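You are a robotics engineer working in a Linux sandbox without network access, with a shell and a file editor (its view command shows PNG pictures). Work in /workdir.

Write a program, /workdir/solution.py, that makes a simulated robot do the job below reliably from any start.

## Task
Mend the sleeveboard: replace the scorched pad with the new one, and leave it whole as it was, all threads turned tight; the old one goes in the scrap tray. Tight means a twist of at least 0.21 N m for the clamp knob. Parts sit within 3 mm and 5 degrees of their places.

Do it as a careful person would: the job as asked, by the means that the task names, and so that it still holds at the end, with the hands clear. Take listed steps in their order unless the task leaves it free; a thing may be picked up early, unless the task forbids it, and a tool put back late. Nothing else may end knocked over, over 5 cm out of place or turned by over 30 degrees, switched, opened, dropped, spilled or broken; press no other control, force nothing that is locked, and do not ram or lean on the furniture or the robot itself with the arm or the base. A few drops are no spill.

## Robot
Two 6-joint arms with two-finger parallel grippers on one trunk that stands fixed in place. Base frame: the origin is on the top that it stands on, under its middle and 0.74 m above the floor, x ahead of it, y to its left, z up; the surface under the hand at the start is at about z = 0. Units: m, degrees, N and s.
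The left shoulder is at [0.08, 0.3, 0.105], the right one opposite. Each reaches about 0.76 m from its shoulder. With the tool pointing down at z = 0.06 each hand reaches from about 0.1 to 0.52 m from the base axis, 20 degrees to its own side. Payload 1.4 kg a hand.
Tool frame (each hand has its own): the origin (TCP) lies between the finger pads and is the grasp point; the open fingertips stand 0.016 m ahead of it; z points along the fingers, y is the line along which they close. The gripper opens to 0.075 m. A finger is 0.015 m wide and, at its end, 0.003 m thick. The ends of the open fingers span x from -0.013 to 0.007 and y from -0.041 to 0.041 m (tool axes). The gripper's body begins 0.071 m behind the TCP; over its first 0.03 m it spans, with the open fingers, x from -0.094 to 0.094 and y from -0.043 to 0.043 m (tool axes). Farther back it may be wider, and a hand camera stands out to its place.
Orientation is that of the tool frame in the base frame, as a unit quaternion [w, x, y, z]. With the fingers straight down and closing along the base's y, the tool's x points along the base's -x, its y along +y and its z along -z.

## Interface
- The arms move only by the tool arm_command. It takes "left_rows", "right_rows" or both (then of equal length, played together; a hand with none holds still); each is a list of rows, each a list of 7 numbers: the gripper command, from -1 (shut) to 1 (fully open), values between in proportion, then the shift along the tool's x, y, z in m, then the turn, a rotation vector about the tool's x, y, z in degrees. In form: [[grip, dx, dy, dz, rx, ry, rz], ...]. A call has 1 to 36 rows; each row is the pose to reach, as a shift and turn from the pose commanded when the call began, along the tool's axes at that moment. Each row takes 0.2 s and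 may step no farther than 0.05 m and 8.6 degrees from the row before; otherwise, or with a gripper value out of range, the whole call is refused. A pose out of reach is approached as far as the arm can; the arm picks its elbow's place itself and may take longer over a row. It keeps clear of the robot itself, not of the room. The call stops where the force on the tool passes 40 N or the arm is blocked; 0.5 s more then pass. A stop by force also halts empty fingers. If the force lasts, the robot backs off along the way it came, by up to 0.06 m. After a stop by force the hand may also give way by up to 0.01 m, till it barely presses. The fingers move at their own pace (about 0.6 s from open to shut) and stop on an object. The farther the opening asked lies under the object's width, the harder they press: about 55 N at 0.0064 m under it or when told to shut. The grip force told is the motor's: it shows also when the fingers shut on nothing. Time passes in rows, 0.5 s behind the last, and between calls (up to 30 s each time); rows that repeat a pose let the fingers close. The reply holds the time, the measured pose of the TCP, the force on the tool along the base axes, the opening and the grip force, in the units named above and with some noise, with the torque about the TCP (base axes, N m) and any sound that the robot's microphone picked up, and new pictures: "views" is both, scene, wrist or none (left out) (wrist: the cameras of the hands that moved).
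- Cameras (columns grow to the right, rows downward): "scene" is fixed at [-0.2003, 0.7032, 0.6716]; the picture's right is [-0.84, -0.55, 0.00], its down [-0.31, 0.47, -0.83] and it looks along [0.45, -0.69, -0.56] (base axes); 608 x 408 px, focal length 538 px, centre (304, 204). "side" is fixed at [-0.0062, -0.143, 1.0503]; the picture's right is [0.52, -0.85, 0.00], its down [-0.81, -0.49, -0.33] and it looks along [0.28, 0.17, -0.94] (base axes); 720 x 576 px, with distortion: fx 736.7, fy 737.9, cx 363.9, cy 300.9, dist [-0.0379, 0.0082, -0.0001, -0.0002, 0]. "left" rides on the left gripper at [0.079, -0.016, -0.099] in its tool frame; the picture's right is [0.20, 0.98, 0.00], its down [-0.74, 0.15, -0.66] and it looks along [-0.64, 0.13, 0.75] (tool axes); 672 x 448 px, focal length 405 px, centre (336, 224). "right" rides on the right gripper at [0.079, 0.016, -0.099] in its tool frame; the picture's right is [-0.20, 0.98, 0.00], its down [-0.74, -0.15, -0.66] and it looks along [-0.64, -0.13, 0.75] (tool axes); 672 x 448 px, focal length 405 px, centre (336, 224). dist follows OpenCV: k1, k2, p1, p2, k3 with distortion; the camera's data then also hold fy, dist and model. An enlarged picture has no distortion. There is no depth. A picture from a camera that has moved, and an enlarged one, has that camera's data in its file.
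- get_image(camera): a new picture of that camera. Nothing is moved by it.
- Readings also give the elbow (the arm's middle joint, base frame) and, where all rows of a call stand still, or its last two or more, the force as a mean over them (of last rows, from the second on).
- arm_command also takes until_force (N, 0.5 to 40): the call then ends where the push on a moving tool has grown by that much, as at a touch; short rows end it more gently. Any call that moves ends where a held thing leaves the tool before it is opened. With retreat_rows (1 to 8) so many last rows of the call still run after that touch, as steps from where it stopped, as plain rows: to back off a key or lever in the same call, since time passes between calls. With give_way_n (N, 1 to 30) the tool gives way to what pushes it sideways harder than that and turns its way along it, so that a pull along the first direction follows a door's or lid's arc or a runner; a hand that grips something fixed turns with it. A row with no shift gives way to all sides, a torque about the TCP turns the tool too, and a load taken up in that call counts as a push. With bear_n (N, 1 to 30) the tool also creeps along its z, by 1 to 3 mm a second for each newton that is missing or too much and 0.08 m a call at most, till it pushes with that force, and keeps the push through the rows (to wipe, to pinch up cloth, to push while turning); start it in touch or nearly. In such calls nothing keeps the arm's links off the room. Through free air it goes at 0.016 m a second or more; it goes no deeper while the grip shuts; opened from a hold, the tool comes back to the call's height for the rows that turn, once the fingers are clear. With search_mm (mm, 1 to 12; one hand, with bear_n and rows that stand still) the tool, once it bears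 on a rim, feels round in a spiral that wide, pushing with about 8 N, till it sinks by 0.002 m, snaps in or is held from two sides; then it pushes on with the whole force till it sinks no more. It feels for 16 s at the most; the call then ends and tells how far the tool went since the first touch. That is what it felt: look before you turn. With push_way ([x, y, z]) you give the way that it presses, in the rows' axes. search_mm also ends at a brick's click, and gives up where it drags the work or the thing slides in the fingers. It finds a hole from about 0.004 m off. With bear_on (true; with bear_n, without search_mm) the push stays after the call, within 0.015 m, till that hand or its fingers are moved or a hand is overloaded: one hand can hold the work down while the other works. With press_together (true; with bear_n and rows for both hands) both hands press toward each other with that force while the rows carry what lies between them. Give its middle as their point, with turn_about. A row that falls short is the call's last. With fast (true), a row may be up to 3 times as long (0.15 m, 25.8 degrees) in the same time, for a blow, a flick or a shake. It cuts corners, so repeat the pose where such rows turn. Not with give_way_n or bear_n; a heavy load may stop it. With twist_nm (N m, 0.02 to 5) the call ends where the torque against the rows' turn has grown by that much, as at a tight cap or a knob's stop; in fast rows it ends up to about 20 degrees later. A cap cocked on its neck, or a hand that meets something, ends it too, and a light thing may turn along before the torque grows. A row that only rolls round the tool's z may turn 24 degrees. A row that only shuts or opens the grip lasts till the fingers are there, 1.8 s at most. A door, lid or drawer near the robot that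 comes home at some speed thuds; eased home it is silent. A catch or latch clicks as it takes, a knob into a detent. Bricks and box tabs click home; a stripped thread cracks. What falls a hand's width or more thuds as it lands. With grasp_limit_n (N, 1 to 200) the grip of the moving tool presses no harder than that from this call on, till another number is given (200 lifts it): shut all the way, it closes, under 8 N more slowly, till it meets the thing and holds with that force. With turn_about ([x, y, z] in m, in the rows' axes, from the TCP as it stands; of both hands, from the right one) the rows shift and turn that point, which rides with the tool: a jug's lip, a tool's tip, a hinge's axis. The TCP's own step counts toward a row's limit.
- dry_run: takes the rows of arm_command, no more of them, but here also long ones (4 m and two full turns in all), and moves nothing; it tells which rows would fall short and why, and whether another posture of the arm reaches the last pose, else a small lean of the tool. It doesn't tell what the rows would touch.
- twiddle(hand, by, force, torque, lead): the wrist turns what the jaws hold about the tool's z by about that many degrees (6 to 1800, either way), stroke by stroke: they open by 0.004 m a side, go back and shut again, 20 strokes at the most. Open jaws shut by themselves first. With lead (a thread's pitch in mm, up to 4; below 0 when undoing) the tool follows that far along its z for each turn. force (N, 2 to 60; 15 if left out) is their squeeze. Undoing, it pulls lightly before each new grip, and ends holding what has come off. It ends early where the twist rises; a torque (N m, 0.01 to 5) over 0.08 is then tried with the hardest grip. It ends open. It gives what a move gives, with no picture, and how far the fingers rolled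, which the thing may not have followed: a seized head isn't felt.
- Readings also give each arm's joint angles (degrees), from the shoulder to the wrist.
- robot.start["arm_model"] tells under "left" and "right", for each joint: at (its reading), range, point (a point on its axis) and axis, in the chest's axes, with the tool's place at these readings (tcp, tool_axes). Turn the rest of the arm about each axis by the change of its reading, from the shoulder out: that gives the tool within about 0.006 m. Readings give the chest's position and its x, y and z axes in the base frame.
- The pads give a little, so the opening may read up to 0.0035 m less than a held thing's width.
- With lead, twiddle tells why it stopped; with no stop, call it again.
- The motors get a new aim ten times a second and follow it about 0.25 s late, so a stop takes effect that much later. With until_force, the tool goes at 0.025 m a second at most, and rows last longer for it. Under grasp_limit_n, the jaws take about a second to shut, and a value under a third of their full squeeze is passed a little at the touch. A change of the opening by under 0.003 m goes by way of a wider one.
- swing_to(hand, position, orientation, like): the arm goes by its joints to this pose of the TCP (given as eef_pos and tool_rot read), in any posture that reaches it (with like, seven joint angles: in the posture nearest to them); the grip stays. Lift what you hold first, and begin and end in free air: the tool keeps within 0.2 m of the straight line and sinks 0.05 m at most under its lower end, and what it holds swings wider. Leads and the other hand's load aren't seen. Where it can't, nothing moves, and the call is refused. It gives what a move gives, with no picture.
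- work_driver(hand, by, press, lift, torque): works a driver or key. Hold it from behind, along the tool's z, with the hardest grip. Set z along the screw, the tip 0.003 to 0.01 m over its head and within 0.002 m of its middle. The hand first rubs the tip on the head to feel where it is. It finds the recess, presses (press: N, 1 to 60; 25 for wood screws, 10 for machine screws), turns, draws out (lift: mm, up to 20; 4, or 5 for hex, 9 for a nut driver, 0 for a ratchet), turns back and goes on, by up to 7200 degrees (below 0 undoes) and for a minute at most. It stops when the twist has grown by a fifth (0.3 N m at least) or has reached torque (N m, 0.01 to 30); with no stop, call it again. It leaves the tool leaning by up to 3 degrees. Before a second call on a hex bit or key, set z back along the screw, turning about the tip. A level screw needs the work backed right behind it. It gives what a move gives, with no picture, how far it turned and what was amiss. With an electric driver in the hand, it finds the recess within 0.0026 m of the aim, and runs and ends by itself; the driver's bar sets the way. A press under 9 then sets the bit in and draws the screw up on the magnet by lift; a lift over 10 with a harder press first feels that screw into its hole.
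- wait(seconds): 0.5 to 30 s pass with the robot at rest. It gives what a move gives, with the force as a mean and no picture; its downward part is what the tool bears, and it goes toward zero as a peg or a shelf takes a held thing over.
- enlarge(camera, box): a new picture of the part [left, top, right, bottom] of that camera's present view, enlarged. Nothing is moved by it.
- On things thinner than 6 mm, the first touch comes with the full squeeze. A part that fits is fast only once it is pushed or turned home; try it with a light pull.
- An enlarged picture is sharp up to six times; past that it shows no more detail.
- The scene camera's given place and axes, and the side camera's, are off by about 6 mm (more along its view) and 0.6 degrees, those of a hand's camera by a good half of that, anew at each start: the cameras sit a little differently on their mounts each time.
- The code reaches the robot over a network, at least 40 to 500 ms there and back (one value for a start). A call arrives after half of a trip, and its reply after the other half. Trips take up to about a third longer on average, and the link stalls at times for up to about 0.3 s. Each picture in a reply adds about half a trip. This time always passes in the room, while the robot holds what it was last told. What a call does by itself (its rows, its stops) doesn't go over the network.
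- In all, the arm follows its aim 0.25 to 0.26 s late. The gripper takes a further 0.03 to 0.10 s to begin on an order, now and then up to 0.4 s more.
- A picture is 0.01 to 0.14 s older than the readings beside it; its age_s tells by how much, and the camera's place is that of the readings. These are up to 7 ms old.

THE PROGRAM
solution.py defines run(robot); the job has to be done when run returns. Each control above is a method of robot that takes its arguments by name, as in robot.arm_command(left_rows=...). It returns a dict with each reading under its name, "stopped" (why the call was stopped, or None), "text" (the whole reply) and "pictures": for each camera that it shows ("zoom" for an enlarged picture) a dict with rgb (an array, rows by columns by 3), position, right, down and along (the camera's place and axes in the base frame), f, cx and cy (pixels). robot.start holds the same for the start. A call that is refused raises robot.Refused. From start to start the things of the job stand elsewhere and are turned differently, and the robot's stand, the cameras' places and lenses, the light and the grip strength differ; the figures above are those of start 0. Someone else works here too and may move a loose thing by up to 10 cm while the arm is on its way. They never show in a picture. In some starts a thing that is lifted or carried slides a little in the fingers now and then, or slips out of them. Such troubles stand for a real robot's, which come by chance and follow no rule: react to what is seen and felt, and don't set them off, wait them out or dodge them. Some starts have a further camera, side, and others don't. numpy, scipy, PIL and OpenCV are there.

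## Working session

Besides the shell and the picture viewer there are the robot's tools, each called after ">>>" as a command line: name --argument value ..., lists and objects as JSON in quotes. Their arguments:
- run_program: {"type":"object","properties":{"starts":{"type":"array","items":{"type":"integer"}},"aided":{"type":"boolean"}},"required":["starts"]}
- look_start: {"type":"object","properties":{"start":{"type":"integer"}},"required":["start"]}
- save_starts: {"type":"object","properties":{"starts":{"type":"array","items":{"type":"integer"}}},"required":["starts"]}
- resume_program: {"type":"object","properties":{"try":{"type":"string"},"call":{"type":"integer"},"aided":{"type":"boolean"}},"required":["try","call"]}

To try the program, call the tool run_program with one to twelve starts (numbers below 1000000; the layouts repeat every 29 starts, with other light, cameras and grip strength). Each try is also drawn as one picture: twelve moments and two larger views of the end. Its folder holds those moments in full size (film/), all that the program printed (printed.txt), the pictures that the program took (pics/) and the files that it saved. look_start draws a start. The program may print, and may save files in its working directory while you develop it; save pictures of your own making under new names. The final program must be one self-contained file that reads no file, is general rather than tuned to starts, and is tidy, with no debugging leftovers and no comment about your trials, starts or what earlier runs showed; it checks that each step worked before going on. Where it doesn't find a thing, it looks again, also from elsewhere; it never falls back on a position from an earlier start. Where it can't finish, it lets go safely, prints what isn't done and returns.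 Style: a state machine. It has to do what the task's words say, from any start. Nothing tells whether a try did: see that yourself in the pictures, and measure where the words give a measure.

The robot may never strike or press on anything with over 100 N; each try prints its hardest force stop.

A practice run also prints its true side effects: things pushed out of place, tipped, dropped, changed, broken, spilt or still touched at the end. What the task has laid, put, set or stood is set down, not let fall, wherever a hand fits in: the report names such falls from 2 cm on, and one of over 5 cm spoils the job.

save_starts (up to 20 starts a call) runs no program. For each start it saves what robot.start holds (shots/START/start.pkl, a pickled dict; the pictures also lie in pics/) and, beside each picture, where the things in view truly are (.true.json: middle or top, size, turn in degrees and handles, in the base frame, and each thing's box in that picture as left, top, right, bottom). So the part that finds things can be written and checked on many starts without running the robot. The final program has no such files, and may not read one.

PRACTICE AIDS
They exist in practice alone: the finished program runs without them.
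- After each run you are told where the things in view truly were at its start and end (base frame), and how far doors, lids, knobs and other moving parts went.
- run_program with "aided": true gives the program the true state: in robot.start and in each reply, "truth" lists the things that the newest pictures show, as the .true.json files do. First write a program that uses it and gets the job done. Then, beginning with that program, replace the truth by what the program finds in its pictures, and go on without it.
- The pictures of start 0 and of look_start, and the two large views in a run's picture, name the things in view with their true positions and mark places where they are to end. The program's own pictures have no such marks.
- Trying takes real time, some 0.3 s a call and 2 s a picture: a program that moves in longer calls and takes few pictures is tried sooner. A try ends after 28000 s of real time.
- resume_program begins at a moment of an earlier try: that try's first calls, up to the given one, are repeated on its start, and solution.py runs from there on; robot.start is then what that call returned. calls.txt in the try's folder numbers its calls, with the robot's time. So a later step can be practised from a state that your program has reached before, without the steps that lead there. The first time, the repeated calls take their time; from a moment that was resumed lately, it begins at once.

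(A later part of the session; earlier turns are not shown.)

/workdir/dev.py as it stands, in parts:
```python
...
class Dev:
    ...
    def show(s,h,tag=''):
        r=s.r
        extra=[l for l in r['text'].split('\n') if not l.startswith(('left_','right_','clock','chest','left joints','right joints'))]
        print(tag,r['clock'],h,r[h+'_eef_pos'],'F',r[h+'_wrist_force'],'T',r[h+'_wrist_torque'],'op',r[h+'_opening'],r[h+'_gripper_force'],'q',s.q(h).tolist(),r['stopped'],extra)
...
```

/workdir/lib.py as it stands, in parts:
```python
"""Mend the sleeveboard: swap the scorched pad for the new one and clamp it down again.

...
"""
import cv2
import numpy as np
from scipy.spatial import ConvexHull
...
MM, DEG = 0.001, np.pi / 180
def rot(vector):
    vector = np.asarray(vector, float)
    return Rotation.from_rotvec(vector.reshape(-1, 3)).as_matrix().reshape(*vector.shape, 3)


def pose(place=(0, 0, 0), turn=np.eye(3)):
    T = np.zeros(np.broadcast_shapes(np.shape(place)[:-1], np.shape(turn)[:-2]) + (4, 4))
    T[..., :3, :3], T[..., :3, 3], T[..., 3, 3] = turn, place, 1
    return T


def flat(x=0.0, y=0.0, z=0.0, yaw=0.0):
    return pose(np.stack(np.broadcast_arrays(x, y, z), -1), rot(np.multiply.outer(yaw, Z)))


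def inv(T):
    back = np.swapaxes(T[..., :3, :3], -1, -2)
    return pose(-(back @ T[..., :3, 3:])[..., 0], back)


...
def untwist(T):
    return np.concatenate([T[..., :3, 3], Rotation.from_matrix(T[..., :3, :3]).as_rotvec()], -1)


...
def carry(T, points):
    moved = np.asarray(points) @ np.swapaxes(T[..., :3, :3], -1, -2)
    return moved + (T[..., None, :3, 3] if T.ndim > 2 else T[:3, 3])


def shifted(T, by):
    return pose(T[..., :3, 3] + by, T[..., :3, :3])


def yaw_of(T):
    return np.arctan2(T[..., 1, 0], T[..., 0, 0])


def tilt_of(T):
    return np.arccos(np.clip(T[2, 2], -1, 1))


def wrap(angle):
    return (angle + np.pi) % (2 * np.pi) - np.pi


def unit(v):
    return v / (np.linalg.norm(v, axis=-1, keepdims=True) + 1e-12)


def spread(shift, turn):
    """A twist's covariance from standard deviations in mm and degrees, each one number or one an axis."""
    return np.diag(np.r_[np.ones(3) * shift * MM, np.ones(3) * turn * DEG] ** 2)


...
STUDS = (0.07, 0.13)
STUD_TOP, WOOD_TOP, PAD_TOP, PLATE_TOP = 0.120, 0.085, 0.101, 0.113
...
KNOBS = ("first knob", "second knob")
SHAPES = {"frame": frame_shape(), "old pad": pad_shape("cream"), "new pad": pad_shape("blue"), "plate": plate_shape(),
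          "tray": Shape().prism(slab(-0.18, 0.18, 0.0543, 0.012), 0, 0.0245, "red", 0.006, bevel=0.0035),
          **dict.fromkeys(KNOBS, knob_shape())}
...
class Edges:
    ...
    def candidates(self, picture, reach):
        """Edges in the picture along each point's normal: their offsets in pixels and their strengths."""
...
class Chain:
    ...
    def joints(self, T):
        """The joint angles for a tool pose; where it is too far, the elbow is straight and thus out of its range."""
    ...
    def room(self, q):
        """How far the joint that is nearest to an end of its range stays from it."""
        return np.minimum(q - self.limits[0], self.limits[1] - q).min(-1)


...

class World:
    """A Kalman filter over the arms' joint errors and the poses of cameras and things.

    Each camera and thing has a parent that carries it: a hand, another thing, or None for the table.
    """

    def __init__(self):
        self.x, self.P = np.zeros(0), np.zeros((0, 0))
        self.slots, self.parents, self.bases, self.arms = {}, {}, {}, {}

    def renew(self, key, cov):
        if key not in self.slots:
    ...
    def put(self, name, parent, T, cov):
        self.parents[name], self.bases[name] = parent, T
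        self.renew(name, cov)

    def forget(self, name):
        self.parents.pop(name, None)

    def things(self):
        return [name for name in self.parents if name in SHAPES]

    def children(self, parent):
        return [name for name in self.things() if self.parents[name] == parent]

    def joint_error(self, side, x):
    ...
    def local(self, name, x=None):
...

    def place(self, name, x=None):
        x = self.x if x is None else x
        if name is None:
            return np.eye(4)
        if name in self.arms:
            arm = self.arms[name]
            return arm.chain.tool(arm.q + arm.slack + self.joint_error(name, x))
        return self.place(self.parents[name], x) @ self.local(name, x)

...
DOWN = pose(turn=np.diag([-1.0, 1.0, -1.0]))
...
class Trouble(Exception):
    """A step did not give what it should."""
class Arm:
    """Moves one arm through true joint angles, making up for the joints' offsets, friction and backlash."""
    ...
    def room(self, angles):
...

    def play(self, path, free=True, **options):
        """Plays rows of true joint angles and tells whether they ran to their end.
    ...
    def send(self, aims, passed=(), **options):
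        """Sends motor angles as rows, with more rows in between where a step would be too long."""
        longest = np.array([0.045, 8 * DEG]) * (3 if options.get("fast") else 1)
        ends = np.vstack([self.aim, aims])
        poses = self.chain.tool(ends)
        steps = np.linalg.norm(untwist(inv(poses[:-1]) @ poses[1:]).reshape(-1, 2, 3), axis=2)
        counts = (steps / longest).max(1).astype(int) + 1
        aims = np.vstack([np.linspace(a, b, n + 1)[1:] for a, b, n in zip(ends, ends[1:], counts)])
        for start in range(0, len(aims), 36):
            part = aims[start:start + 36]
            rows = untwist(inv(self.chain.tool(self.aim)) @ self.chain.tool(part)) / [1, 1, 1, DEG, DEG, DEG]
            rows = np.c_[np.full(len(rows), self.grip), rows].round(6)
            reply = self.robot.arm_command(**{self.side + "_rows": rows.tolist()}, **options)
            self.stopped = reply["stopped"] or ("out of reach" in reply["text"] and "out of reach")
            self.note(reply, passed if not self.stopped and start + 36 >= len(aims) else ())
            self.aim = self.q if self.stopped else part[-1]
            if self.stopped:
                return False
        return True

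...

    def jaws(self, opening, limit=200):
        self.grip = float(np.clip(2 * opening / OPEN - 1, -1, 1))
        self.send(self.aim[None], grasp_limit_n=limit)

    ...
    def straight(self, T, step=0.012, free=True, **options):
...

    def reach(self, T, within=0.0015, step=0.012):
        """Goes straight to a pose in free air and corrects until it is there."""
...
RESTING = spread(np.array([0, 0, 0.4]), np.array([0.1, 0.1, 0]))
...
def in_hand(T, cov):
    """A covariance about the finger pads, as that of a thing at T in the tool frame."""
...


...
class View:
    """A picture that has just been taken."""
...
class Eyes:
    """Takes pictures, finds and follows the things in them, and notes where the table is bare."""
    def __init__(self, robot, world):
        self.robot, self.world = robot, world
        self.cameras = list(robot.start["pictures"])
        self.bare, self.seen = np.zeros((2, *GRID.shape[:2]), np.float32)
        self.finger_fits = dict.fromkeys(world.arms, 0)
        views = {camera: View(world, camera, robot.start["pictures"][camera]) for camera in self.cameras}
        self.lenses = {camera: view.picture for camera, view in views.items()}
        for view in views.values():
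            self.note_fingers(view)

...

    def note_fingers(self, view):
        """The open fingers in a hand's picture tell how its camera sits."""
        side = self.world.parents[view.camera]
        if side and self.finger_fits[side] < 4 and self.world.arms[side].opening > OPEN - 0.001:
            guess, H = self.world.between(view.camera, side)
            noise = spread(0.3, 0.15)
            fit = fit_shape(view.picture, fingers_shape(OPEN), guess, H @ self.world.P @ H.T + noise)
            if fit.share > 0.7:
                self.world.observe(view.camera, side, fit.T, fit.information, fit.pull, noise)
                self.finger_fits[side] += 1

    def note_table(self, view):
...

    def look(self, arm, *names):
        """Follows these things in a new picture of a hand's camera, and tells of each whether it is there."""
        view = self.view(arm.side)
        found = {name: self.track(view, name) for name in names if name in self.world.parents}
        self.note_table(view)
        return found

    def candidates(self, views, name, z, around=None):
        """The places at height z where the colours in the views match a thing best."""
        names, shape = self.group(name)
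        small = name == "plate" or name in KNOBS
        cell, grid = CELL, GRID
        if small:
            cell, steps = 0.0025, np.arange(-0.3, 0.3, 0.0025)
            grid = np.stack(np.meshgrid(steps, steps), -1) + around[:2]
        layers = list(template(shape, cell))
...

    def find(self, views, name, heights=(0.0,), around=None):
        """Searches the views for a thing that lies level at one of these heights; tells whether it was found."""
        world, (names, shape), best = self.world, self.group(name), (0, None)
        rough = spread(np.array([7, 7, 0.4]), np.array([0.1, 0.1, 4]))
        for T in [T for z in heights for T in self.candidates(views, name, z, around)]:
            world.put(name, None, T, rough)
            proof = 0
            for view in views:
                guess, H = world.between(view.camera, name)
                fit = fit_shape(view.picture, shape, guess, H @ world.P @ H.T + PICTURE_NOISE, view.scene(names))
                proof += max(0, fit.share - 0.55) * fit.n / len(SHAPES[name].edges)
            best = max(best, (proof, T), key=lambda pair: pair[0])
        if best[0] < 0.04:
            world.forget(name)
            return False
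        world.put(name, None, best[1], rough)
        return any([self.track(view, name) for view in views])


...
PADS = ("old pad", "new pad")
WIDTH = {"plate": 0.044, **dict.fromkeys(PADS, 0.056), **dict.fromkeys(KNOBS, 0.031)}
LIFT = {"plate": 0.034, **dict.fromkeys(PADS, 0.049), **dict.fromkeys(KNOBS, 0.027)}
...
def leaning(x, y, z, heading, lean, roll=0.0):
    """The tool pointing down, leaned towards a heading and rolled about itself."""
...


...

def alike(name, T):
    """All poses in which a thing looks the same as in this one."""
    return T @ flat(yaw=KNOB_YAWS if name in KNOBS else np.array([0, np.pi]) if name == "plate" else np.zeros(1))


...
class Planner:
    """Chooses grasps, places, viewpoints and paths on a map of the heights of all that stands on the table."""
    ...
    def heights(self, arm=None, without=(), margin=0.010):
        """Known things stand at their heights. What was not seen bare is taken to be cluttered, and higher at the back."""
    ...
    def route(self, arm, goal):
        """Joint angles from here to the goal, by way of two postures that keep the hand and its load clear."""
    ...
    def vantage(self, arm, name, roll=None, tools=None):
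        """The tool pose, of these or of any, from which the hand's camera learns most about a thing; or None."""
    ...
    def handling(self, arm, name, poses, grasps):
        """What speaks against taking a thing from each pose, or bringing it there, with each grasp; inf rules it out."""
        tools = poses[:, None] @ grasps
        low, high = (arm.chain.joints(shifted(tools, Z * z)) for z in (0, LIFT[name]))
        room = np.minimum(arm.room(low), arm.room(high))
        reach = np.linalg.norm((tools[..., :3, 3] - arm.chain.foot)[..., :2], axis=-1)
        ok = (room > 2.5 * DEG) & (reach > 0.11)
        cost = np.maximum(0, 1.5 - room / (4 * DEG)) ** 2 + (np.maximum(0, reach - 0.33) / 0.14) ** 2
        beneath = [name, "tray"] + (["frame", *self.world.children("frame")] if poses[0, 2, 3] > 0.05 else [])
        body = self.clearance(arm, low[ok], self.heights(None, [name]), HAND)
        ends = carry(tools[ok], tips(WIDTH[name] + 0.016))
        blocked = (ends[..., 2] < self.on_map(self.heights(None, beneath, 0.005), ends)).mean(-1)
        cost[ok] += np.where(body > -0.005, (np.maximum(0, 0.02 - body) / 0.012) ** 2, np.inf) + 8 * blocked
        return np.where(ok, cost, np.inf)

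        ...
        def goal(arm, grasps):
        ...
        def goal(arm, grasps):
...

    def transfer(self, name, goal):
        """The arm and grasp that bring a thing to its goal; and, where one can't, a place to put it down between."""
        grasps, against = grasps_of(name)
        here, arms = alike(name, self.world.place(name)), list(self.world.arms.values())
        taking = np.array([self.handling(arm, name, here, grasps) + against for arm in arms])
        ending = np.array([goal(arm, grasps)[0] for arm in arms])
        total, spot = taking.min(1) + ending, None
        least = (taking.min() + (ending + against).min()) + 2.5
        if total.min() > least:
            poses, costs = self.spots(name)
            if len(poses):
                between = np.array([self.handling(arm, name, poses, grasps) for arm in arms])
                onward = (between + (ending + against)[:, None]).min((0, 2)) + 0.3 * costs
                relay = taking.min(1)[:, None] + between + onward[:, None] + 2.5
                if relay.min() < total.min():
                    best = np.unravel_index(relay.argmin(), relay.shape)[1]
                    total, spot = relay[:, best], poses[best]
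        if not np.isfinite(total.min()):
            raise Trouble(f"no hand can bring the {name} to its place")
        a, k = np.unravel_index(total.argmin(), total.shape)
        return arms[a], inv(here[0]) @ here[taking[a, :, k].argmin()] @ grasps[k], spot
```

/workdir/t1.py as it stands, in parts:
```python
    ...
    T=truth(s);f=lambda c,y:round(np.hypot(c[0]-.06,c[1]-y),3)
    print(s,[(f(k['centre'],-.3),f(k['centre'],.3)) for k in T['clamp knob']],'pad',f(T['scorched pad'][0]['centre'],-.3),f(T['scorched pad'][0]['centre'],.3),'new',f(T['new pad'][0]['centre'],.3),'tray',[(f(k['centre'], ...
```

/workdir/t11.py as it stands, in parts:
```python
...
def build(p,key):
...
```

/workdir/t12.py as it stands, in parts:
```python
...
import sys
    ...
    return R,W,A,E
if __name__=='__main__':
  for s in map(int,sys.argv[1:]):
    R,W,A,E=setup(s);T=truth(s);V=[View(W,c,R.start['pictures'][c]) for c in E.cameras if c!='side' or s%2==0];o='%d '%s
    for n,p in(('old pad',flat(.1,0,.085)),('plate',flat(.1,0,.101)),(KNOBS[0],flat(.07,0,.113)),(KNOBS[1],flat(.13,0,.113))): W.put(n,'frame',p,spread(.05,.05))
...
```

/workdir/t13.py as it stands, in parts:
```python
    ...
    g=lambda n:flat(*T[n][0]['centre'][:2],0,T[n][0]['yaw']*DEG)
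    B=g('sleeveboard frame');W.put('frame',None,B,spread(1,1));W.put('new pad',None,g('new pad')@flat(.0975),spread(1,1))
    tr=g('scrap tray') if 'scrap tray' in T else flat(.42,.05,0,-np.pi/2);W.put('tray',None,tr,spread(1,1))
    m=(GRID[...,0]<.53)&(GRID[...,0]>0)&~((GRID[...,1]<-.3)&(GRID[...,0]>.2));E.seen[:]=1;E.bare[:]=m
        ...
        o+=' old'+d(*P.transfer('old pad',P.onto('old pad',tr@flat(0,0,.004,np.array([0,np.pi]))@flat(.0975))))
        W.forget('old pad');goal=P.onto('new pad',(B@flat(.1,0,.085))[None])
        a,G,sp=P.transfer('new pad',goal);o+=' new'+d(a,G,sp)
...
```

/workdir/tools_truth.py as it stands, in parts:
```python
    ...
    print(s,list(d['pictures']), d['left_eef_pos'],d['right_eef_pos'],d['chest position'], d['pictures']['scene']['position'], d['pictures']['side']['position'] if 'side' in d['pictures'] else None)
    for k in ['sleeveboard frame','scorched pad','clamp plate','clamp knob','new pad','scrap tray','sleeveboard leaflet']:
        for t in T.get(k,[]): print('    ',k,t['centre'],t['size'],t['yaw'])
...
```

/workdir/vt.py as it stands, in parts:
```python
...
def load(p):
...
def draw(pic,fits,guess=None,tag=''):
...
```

```bash
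cd /workdir && python3 - <<'EOF'
import re
def sub(f,a,b,n=1):
    s=open(f).read(); assert a in s,(f,a); open(f,'w').write(s.replace(a,b) if n==0 else s.replace(a,b,n))
w='src/40_world.py'
sub(w,'''** 2)


class World:''','''** 2)
LOST = "lost"


class World:''')
sub(w,"Each camera and thing has a parent that carries it: a hand, another thing, or None for the table.","Each camera and thing has a parent that carries it: a hand, another thing, None for the table, or LOST.")
sub(w,'''        self.parents.pop(name, None)

    def things(self):
        return [name for name in self.parents if name in SHAPES]

    def children(self, parent):
        return [name for name in self.things() if self.parents[name] == parent]
''','''        """The thing is no longer known to be anywhere; its place stays that where it was last."""
        self.put(name, LOST, self.place(name), spread(1, 1))

    def known(self, name):
        return name is None or name in self.arms or name in self.parents and self.known(self.parents[name])

    def things(self):
        return [name for name in SHAPES if self.known(name)]

    def children(self, parent):
        return [name for name in SHAPES if self.parents.get(name, LOST) == parent]
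''')
sub(w,"        if name is None:\n            return np.eye(4)","        if name in (None, LOST):\n            return np.eye(4)")
e='src/60_eyes.py'
sub(e,'''    def look(self, arm, *names):
        """Follows these things in a new picture of a hand's camera, and tells of each whether it is there."""
        view = self.view(arm.side)
        found = {name: self.track(view, name) for name in names if name in self.world.parents}
        self.note_table(view)
        return found

''','')
sub(e,'''        self.cameras = list(robot.start["pictures"])
''','''        self.fixed = [camera for camera in robot.start["pictures"] if camera not in world.arms]
''')
sub(e,'''        views = {camera: View(world, camera, robot.start["pictures"][camera]) for camera in self.cameras}''','''        views = {camera: View(world, camera, data) for camera, data in robot.start["pictures"].items()}''')
sub(e,'''    def note_fingers(self, view):''','''    def overviews(self):
        return [self.view(camera) for camera in self.fixed]

    def note_fingers(self, view):''')
sub(e,'''    def candidates(self, views, name, z, around=None):''','''    def candidates(self, views, name, z, around):''')
sub(e,'''    def find(self, views, name, heights=(0.0,), around=None):''','''    def find(self, views, name, heights=(0.0,)):''')
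sub(e,'''        for T in [T for z in heights for T in self.candidates(views, name, z, around)]:''','''        world.forget(name)
        last = world.place(name)
        for T in [T for z in heights for T in self.candidates(views, name, z, last[:3, 3])]:''')
sub(e,'''        if best[0] < 0.04:
            world.forget(name)
            return False
        world.put(name, None, best[1], rough)
        return any([self.track(view, name) for view in views])''','''        if best[0] > 0.04:
            world.put(name, None, best[1], rough)
            if any([self.track(view, name) for view in views]):
                return True
        world.put(name, LOST, last, rough)
        return False''')
p='src/70_plan.py'
sub(p,'''FOCUS =''','''STRAIGHT_LIFT = {**LIFT, **dict.fromkeys(KNOBS, 0.010)}
FOCUS =''')
sub(p,"for z in (0, LIFT[name]))","for z in (0, STRAIGHT_LIFT[name]))")
sub(p,"ok = (room > 2.5 * DEG)","ok = (room > 2 * DEG)")
sub(p,'''def alike(name, T):''','''def squared(name, grasp):
    """A grasp as the shut fingers leave it: centred on the thing and square to its sides."""
    if name in KNOBS:
        grasp = flat(yaw=-yaw_of(grasp @ DOWN)) @ grasp
    way = np.sign(grasp[1, 1])
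    return leaning(grasp[0, 3], 0, grasp[2, 3], np.arccos(way), np.arctan2(grasp[0, 2] * way, -grasp[2, 2]))


def above(arm, tool, lift):
    """A tool pose lifted straight up; where the wrist can't bend that far, it leans outward as little as it must."""
    axis = unit(np.cross(tool[:3, 3] - arm.chain.foot, Z))
    tools = pose(tool[:3, 3] + lift * Z, rot(np.outer(np.arange(0, 30), axis) * DEG) @ tool[:3, :3])
    return tools[np.argmax(arm.room(arm.chain.joints(tools)) > 1.5 * DEG)]


def lookout(arm, outward, roll=0.0):
    """A pose high over the table, at an angle round the arm's foot."""
    heading = arm.outward * outward * DEG
    x, y, _ = arm.chain.foot + rot(Z * heading) @ X * 0.22
    return above(arm, leaning(x, y, 0, heading, 6 * DEG, roll * DEG), 0.187)


def alike(name, T):''')
sub('t12.py',"for c in E.cameras if","for c in R.start['pictures'] if")
sub('t13.py',"W.forget('old pad');","W.forget('old pad');")
EOF
cat > src/80_hands.py <<'EOF'


# ---------------------------------------------------------------- handling things

REST = 35
SEATS = {"plate": flat(0.1, 0, PAD_TOP), **dict.fromkeys(PADS, flat(0.1, 0, WOOD_TOP)),
         **{knob: flat(x, 0, PLATE_TOP) for knob, x in zip(KNOBS, STUDS)}}
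SEATED = spread(np.array([0.5, 0.5, 0.2]), np.array([0.1, 0.1, 0.7]))
GRIPPED = spread(np.array([1.0, 0.25, 0.8]), np.array([0.4, 1.5, 0.4]))
LAID = RESTING + spread(np.array([1.5, 1.5, 0]), np.array([0, 0, 1]))
PUSH = 0.004
PECKS = np.array([(0, 0), (0, 0), (0, 2), (0, -2), (2, 0), (-2, 0), (2, 2), (-2, -2), (2, -2), (-2, 2)]) * MM


class Hands:
    """What the two arms can do: go, look, search, take, lay down and slip over the studs."""

    def __init__(self, robot):
        self.world = World()
        self.arms = [Arm(robot, self.world, side) for side in ("left", "right")]
        self.eyes = Eyes(robot, self.world)
        self.plan = Planner(self.world, self.eyes)

    def travel(self, arm, T, within=0.004):
        if arm.off(T) > 0.015 and not arm.play(self.plan.route(arm, arm.chain.joints(T))) and arm.stopped != "out of reach":
            raise Trouble(f"the {arm.side} arm was stopped: {arm.stopped}")
        arm.reach(T, within)

    def rest(self, arm):
        if arm.off(lookout(arm, REST)) > 0.04:
            self.travel(arm, lookout(arm, REST))

    def go(self, arm, T, within=0.004):
        """Goes to a pose, with the other arm out of the way."""
        for other in self.arms:
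            if other is not arm:
                self.rest(other)
        self.travel(arm, T, within)

    def rise(self, arm, lift):
        arm.reach(above(arm, arm.tool, lift), 0.003, step=0.008)

    def look(self, arm, *names):
        """Follows these things with a hand's camera; tells of each whether it is there, or None if that doesn't show."""
        view = self.eyes.view(arm.side)
        there = {name: self.eyes.track(view, name) for name in names if self.world.known(name)}
        self.eyes.note_table(view)
        return there

    def sight(self, arm, name, *others):
        """Makes sure of a thing with a hand's camera, after the others have helped to place that camera."""
        if self.look(arm, *others, name).get(name):
            return
        if self.world.parents[name] is None:
            self.world.forget(name)
        raise Trouble(f"the {name} is not where it was")

    def nearest_arms(self, name):
        place = self.world.place(name)[:3, 3]
        return sorted(self.arms, key=lambda arm: np.linalg.norm(place - arm.chain.foot) + bool(arm.held))

    def visit(self, name):
        """Takes a hand's camera to where it sees a thing well; gives that arm, or None."""
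        for arm in self.nearest_arms(name):
            tool = self.plan.vantage(arm, name)
            if tool is not None:
                self.go(arm, tool, 0.008)
                return arm
        return None

    def lookouts(self, name):
        """Brings the hands' cameras to one lookout after the other, the nearest to a thing's last place first."""
        last = self.world.place(name)[:2, 3]
        stops = [(arm, lookout(arm, outward, roll)) for arm in self.arms if not arm.held
                 for outward, roll in ((-70, 0), (-35, 0), (0, 0), (35, 0), (70, 0), (-20, 95), (-20, -95), (20, 95), (20, -95))]
        for arm, tool in sorted(stops, key=lambda stop: np.linalg.norm(carry(stop[1], (-0.14, 0, 0.17))[:2] - last)):
            self.go(arm, tool, 0.01)
            yield arm

    def search(self, name):
        """Finds a thing with all cameras, from more and more places, and makes sure of it from near by."""
        world, eyes = self.world, self.eyes
        for arm in itertools.chain([None], self.lookouts(name)):
            views = eyes.overviews() + ([eyes.view(arm.side)] if arm else [])
            if eyes.find(views, name):
                arm = self.visit(name)
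                if arm and eyes.find([eyes.view(arm.side), *eyes.overviews()], name):
                    arm = self.visit(name)
                    if arm and self.look(arm, name)[name]:
                        return
                world.forget(name)
        raise Trouble(f"the {name} is nowhere to be seen")

    def locate(self, *names):
        for name in names:
            if not self.world.known(name):
                self.search(name)

    def holds(self, arm, name):
        return -0.0045 < arm.opening - WIDTH[name] < 0.002

    def hover(self, arm, name, grasp):
        """Brings the open fingers over a thing and looks until they stand right above the grasp."""
        over = lambda: above(arm, self.world.place(name) @ grasp, LIFT[name])
        arm.jaws(WIDTH[name] + (0.016 if name in KNOBS else 0.019))
        for _ in range(3):
            self.go(arm, over(), 0.001)
            self.sight(arm, name, "frame")
            if arm.off(over()) < 0.004:
                return
        raise Trouble(f"the {name} does not keep its place")

    def descend(self, arm, name, grasp):
        tool = self.world.place(name) @ grasp
        arm.straight(above(arm, tool, 0.6 * LIFT[name]), 0.008)
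        if self.lower(arm, tool, 0) > 0.0025:
            raise Trouble(f"the fingers meet something beside the {name}")
        arm.reach(tool, 0.0007)

    def lower(self, arm, T, push=PUSH):
        """Goes down to a pose and pushes a little; halts where something holds the hand up. Gives the height left."""
        start = arm.tool
        fall = start[2, 3] - T[2, 3] + push
        for left in np.linspace(fall, 0, int(fall / 0.007) + 2)[1:]:
            aim = shifted(T, Z * (left - push))
            if not arm.straight(aim, 0.003, free=False) or arm.tool[2, 3] - aim[2, 3] > 0.0028:
                break
        return arm.tool[2, 3] - T[2, 3]

    def take_over(self, arm, name):
        """From now on the thing rides in this hand."""
        T = inv(squared(name, inv(self.world.place(name)) @ arm.tool))
        self.world.put(name, arm.side, T, in_hand(T, GRIPPED))

    def check_hold(self, arm, *others):
        name = arm.held
        if not self.holds(arm, name):
            raise Trouble(f"the {name} has left the fingers")
        self.sight(arm, name, *others)

    def take(self, arm, name, grasp):
        self.hover(arm, name, grasp)
        self.descend(arm, name, grasp)
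        arm.jaws(0)
        if not self.holds(arm, name):
            raise Trouble(f"the fingers did not close on the {name}")
        self.take_over(arm, name)
        if not arm.straight(above(arm, arm.tool, LIFT[name]), 0.005, free=False):
            raise Trouble(f"the {name} could not be lifted: {arm.stopped}")
        self.check_hold(arm)

    def destination(self, arm, goal):
        """The pose that a goal wants for the held thing, as the hand holds it now."""
        cost, poses = goal(arm, inv(self.world.local(arm.held))[None])
        if not np.isfinite(cost[0]):
            raise Trouble(f"the {arm.held} does not lie right in the fingers")
        return poses[0]

    def let_go(self, arm, parent, T, cov):
        """Opens the hand, which has just set its thing down at T in the parent's frame, and sees it lie there."""
        name = arm.held
        arm.ease()
        arm.jaws(WIDTH[name] + 0.016)
        self.world.put(name, parent, T, cov)
        self.rise(arm, LIFT[name])
        self.sight(arm, name, "frame")

    def lay(self, arm, T, on=None):
        """Lays the held thing down at T in the frame of the tray, or on the table."""
        world, name = self.world, arm.held
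        tool = lambda: world.place(on) @ T @ inv(world.local(name))
        self.go(arm, above(arm, tool(), LIFT[name]), 0.002)
        self.check_hold(arm)
        if on:
            self.sight(arm, on)
        arm.reach(above(arm, tool(), LIFT[name]), 0.002)
        arm.straight(shifted(tool(), 0.025 * Z), 0.008)
        if self.lower(arm, tool(), 1.5 * PUSH) > 0.005:
            raise Trouble(f"something is in the way under the {name}")
        now = world.place(name)
        self.let_go(arm, None, flat(*now[:2, 3], T[2, 3], yaw_of(now)), LAID)

    def slip_on(self, arm, seat):
        """Lowers the held pad or plate over the studs, to its seat in the frame of the board."""
        world, name = self.world, arm.held
        over = STUD_TOP - seat[2, 3]
        tool = lambda z, peck=(0, 0): world.place("frame") @ flat(*peck, z) @ seat @ inv(world.local(name))
        self.go(arm, tool(LIFT[name]), 0.002)
        for peck in PECKS:
            for gap in (0.008, 0.003):
                self.check_hold(arm)
                self.sight(arm, "frame")
                arm.reach(tool(over + gap, peck), 0.0005)
            if self.lower(arm, tool(over - 0.006, peck), 0) < 0.0028 and self.lower(arm, tool(0)) < 0.0025:
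                return self.let_go(arm, "frame", seat, SEATED)
            arm.straight(shifted(arm.tool, Z * (tool(over + 0.008)[2, 3] - arm.tool[2, 3])), 0.005, free=False)
        raise Trouble(f"the {name} does not go over the studs")
EOF
cat > src/88_job.py <<'EOF'


# ---------------------------------------------------------------- the job

class Job:
    """The state machine. Each state does one step, checks it and gives the next state."""

    def __init__(self, robot):
        self.robot, self.hands = robot, Hands(robot)
        self.world, self.plan = self.hands.world, self.hands.plan
        self.mishaps = 0
        for name, (x, y) in {"frame": (0.2, 0), "tray": (0.4, 0), "new pad": (0.3, 0.3)}.items():
            self.world.put(name, LOST, flat(x, y), spread(1, 1))
        for name in ("old pad", "plate", *KNOBS):
            self.world.put(name, "frame", SEATS[name], spread(0.25, 0.15))

    def run(self):
        state = self.rise
        while state:
            state = self.step(state)

    def step(self, state):
        return state()

    def rise(self):
        for arm in self.hands.arms:
            self.hands.rise(arm, 0.05)
            arm.reach(lookout(arm, 0), 0.01, step=0.025)
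            self.hands.rest(arm)
        return self.find_board

    def find_board(self):
        eyes = self.hands.eyes
        for arm in self.hands.lookouts("frame"):
            if eyes.find([*eyes.overviews(), eyes.view(arm.side)], "frame"):
                return self.calibrate
        raise Trouble("the sleeveboard is nowhere to be seen")

    def calibrate(self):
        hands = self.hands
        for arm in hands.nearest_arms("frame"):
            out = self.world.place("frame")[:2, 3] - arm.chain.foot[:2]
            hands.go(arm, lookout(arm, arm.outward * np.arctan2(out[1], out[0]) / DEG), 0.01)
            hands.sight(arm, "frame")
            for roll in (0, -70, 70):
                tool = self.plan.vantage(arm, "frame", roll * DEG)
                if tool is not None:
                    hands.go(arm, tool, 0.008)
                    hands.sight(arm, "frame")
            for outward, roll in ((-35, 0), (0, 0), (10, -95 * arm.outward), (REST, 0)):
                hands.go(arm, lookout(arm, outward, roll), 0.01)
                hands.look(arm, "frame")
        return self.find_rest

    def find_rest(self):
        self.hands.locate("tray", "new pad")
        return None


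def run(robot):
    Job(robot).run()
EOF
python3 - <<'EOF'
def sub(f,a,b,n=1):
    s=open(f).read(); assert a in s,(f,a); open(f,'w').write(s.replace(a,b,n))
sub('/workdir/src/00_head.py','import cv2\n','import itertools\n\nimport cv2\n')
sub('/workdir/src/50_arm.py','''    def jaws(self''','''    def ease(self):
        """Takes back the push with which the hand bears on something."""
        self.send((self.q + np.clip(self.aim - self.q, *self.lags) / 2)[None])

    def jaws(self''')
EOF
cat > devtail.py <<'EOF'
# dev instrumentation: logging against truth, pickling for resume
import pickle,time,os,json,sys
import lib
from lib import *
REAL=None;TRUTH={};CALLS=[0];CLOCK=[0.];LAST=[None];T0=time.time()
class Proxy:
    def __getstate__(s): return {}
    @property
    def start(s): return REAL.start
    @property
    def Refused(s): return REAL.Refused
    def __getattr__(s,k):
        if k.startswith('__'): raise AttributeError(k)
        def call(**kw):
            CALLS[0]+=1;r=getattr(REAL,k)(**kw);CLOCK[0]=r.get('clock',CLOCK[0]);LAST[0]=r
            if r.get('truth'):
                got={}
                for t in r['truth']:
                    if 'centre' in t and not any(u['centre']==t['centre'] for u in got.get(t['name'],[])): got.setdefault(t['name'],[]).append(t)
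                TRUTH.clear();TRUTH.update(got)
            if k=='arm_command':
                tx=r['text']
                if r['stopped'] or any(w in tx for w in('reach','short','sound','Sound','heard','thud','click')): log('   !!',r['stopped'],tx[:420].replace('\n',' | '))
            return r
        return call
def log(*a): print('[%d %.0fs]'%(CALLS[0],CLOCK[0]),*a,flush=True)
TN={'frame':('sleeveboard frame',(0,0,.06)),'old pad':('scorched pad',(-.0975,0,.008)),'new pad':('new pad',(-.0975,0,.008)),'plate':('clamp plate',(0,0,.006)),'tray':('scrap tray',(0,0,.0125)),KNOBS[0]:('clamp knob',(0,0,.009)),KNOBS[1]:('clamp knob',(0,0,.009))}
def err(W,n):
    tn,off=TN[n]
    if tn not in TRUTH: return ''
    T=W.place(n);p=carry(T,off);t=min(TRUTH[tn],key=lambda t:np.linalg.norm(p-t['centre']))
    d=(p-t['centre'])*1e3;dy=wrap(yaw_of(T)-t.get('yaw',0)*DEG)/DEG
    if n in('plate','tray'): dy=(dy+90)%180-90
    return 'err %.1f %.1f %.1f yaw %.1f tilt %.1f/%s'%(*d,0 if n in KNOBS else dy,tilt_of(T)/DEG,t.get('tilt'))
FITS=[]
_fit=lib.fit_shape
def fit_shape2(*a,**k):
    f=_fit(*a,**k);FITS.append(f);return f
lib.fit_shape=fit_shape2
_track=Eyes.track
def track(s,view,name):
    FITS.clear();W=s.world;b=inv(W.place(view.camera))@W.place(name);t=time.process_time();r=_track(s,view,name);d=untwist(inv(b)@inv(W.place(view.camera))@W.place(name))
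    if r is not None: log('  track',view.camera[:-7],name,r,' '.join('%.2f/%d'%(f.share,f.n) for f in FITS),'moved %.1fmm %.1fdeg'%(np.linalg.norm(d[:3])*1e3,np.linalg.norm(d[3:])/DEG),err(W,name),'%.1fs'%(time.process_time()-t))
    if r is not None and (r is False or max(f.share for f in FITS)<.7):
        import vt;os.makedirs('dbg',exist_ok=True);cv2.imwrite('dbg/%04d_%s_%s.jpg'%(CALLS[0],view.camera[:-7],name.replace(' ','')),vt.draw(view.picture,FITS[:1],tag=name))
    return r
Eyes.track=track
def wrapm(cls,m,fmt=None):
    f=getattr(cls,m)
    def g(s,*a,**k):
        t=time.process_time();r=f(s,*a,**k)
        log(' ',m,*[x if isinstance(x,str) else x.side for x in a if isinstance(x,(str,Arm))],fmt(s,a,r) if fmt else '','cpu %.1f'%(time.process_time()-t));return r
    setattr(cls,m,g)
wrapm(Eyes,'find',lambda s,a,r:'%s %s'%(r,err(s.world,a[1]) if r else ''))
wrapm(Hands,'travel',lambda s,a,r:'to %s off %.1f'%((a[1][:3,3]*1e3).round(),a[0].off(a[1])*1e3))
wrapm(Hands,'lower',lambda s,a,r:'left %.1f side %s F %s'%(r*1e3,((a[0].tool[:2,3]-a[1][:2,3])*1e3).round(1),a[0].force))
wrapm(Arm,'jaws',lambda s,a,r:'%s %.1f'%(s.side,s.opening*1e3))
wrapm(Planner,'transfer',lambda s,a,r:'%s x %.0f lean %.0f %s'%(r[0].side,r[1][0,3]*1e3,np.arccos(-r[1][2,2])/DEG,'RELAY' if r[2] is not None else ''))
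def dump_map(J,tag):
    E=J.hands.eyes;h=J.plan.heights();im=np.dstack([E.bare/np.maximum(E.seen,1e-3)*(E.seen>.08),np.clip(h/.14,0,1),E.seen])*255
    os.makedirs('dbg',exist_ok=True);cv2.imwrite('dbg/map_%s.png'%tag,cv2.resize(np.ascontiguousarray(im.transpose(1,0,2)[::-1,::-1]).astype(np.uint8),None,fx=2,fy=2,interpolation=0))
_step=Job.step
STOP=[None]
def step(s,state):
    nm=getattr(state,'__name__',None) or state.func.__name__+' '+str(state.args)
    log('STATE',nm,'wall %.0f'%(time.time()-T0));os.makedirs('st',exist_ok=True)
    pickle.dump((s,state),open('st/%d.pkl'%CALLS[0],'wb'))
    if STOP[0] and STOP[0](nm): dump_map(s,'end');return None
    return _step(s,state)
Job.step=step
def begin(robot,resume=None,stop=None):
    global REAL;REAL=robot;STOP[0]=stop
    if resume:
        J,state=pickle.load(open(resume,'rb'));CALLS[0]=int(os.path.basename(resume)[:-4]);return J,state
    J=Job(Proxy());return J,J.rise
def go(robot,resume=None,stop=None):
    J,state=begin(robot,resume,stop)
    try:
        while state: state=J.step(state)
    finally:
        dump_map(J,'end');log('END wall %.0f'%(time.time()-T0),[(a.error/DEG).round(1) for a in J.hands.arms])
    return J
EOF
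cat > solution.py <<'EOF'
import sys; sys.path.insert(0,'/workdir')
import devtail
def run(robot): devtail.go(robot)
EOF
./build.sh && OMP_NUM_THREADS=1 python3 t13.py 0 22 27 8 14
```

```text
 0 old r x -15 lean   0       | new l x -46 lean  -8       | knob r lean 0 sweep 240 knob r lean 0 sweep 245 0.1s
22 old r x -15 lean   0       | new l x -15 lean   0 RELAY | r x -15 lean   0       | knob r lean 0 sweep 250 knob r lean 0 sweep 70 3.6s
27 old r x -30 lean   0       | new r x -32 lean -12 RELAY | r x -30 lean   0       | knob r lean 0 sweep 250 knob r lean 0 sweep 110 3.6s
 8 old l x -15 lean   0       | new l x -31 lean   8       | knob l lean 0 sweep 245 knob l lean 0 sweep 245 0.1s
14 old r x -15 lean   0       | new l x -15 lean   0 RELAY | r x -15 lean   0       | knob r lean 0 sweep 245 knob r lean 0 sweep 245 3.1s
```

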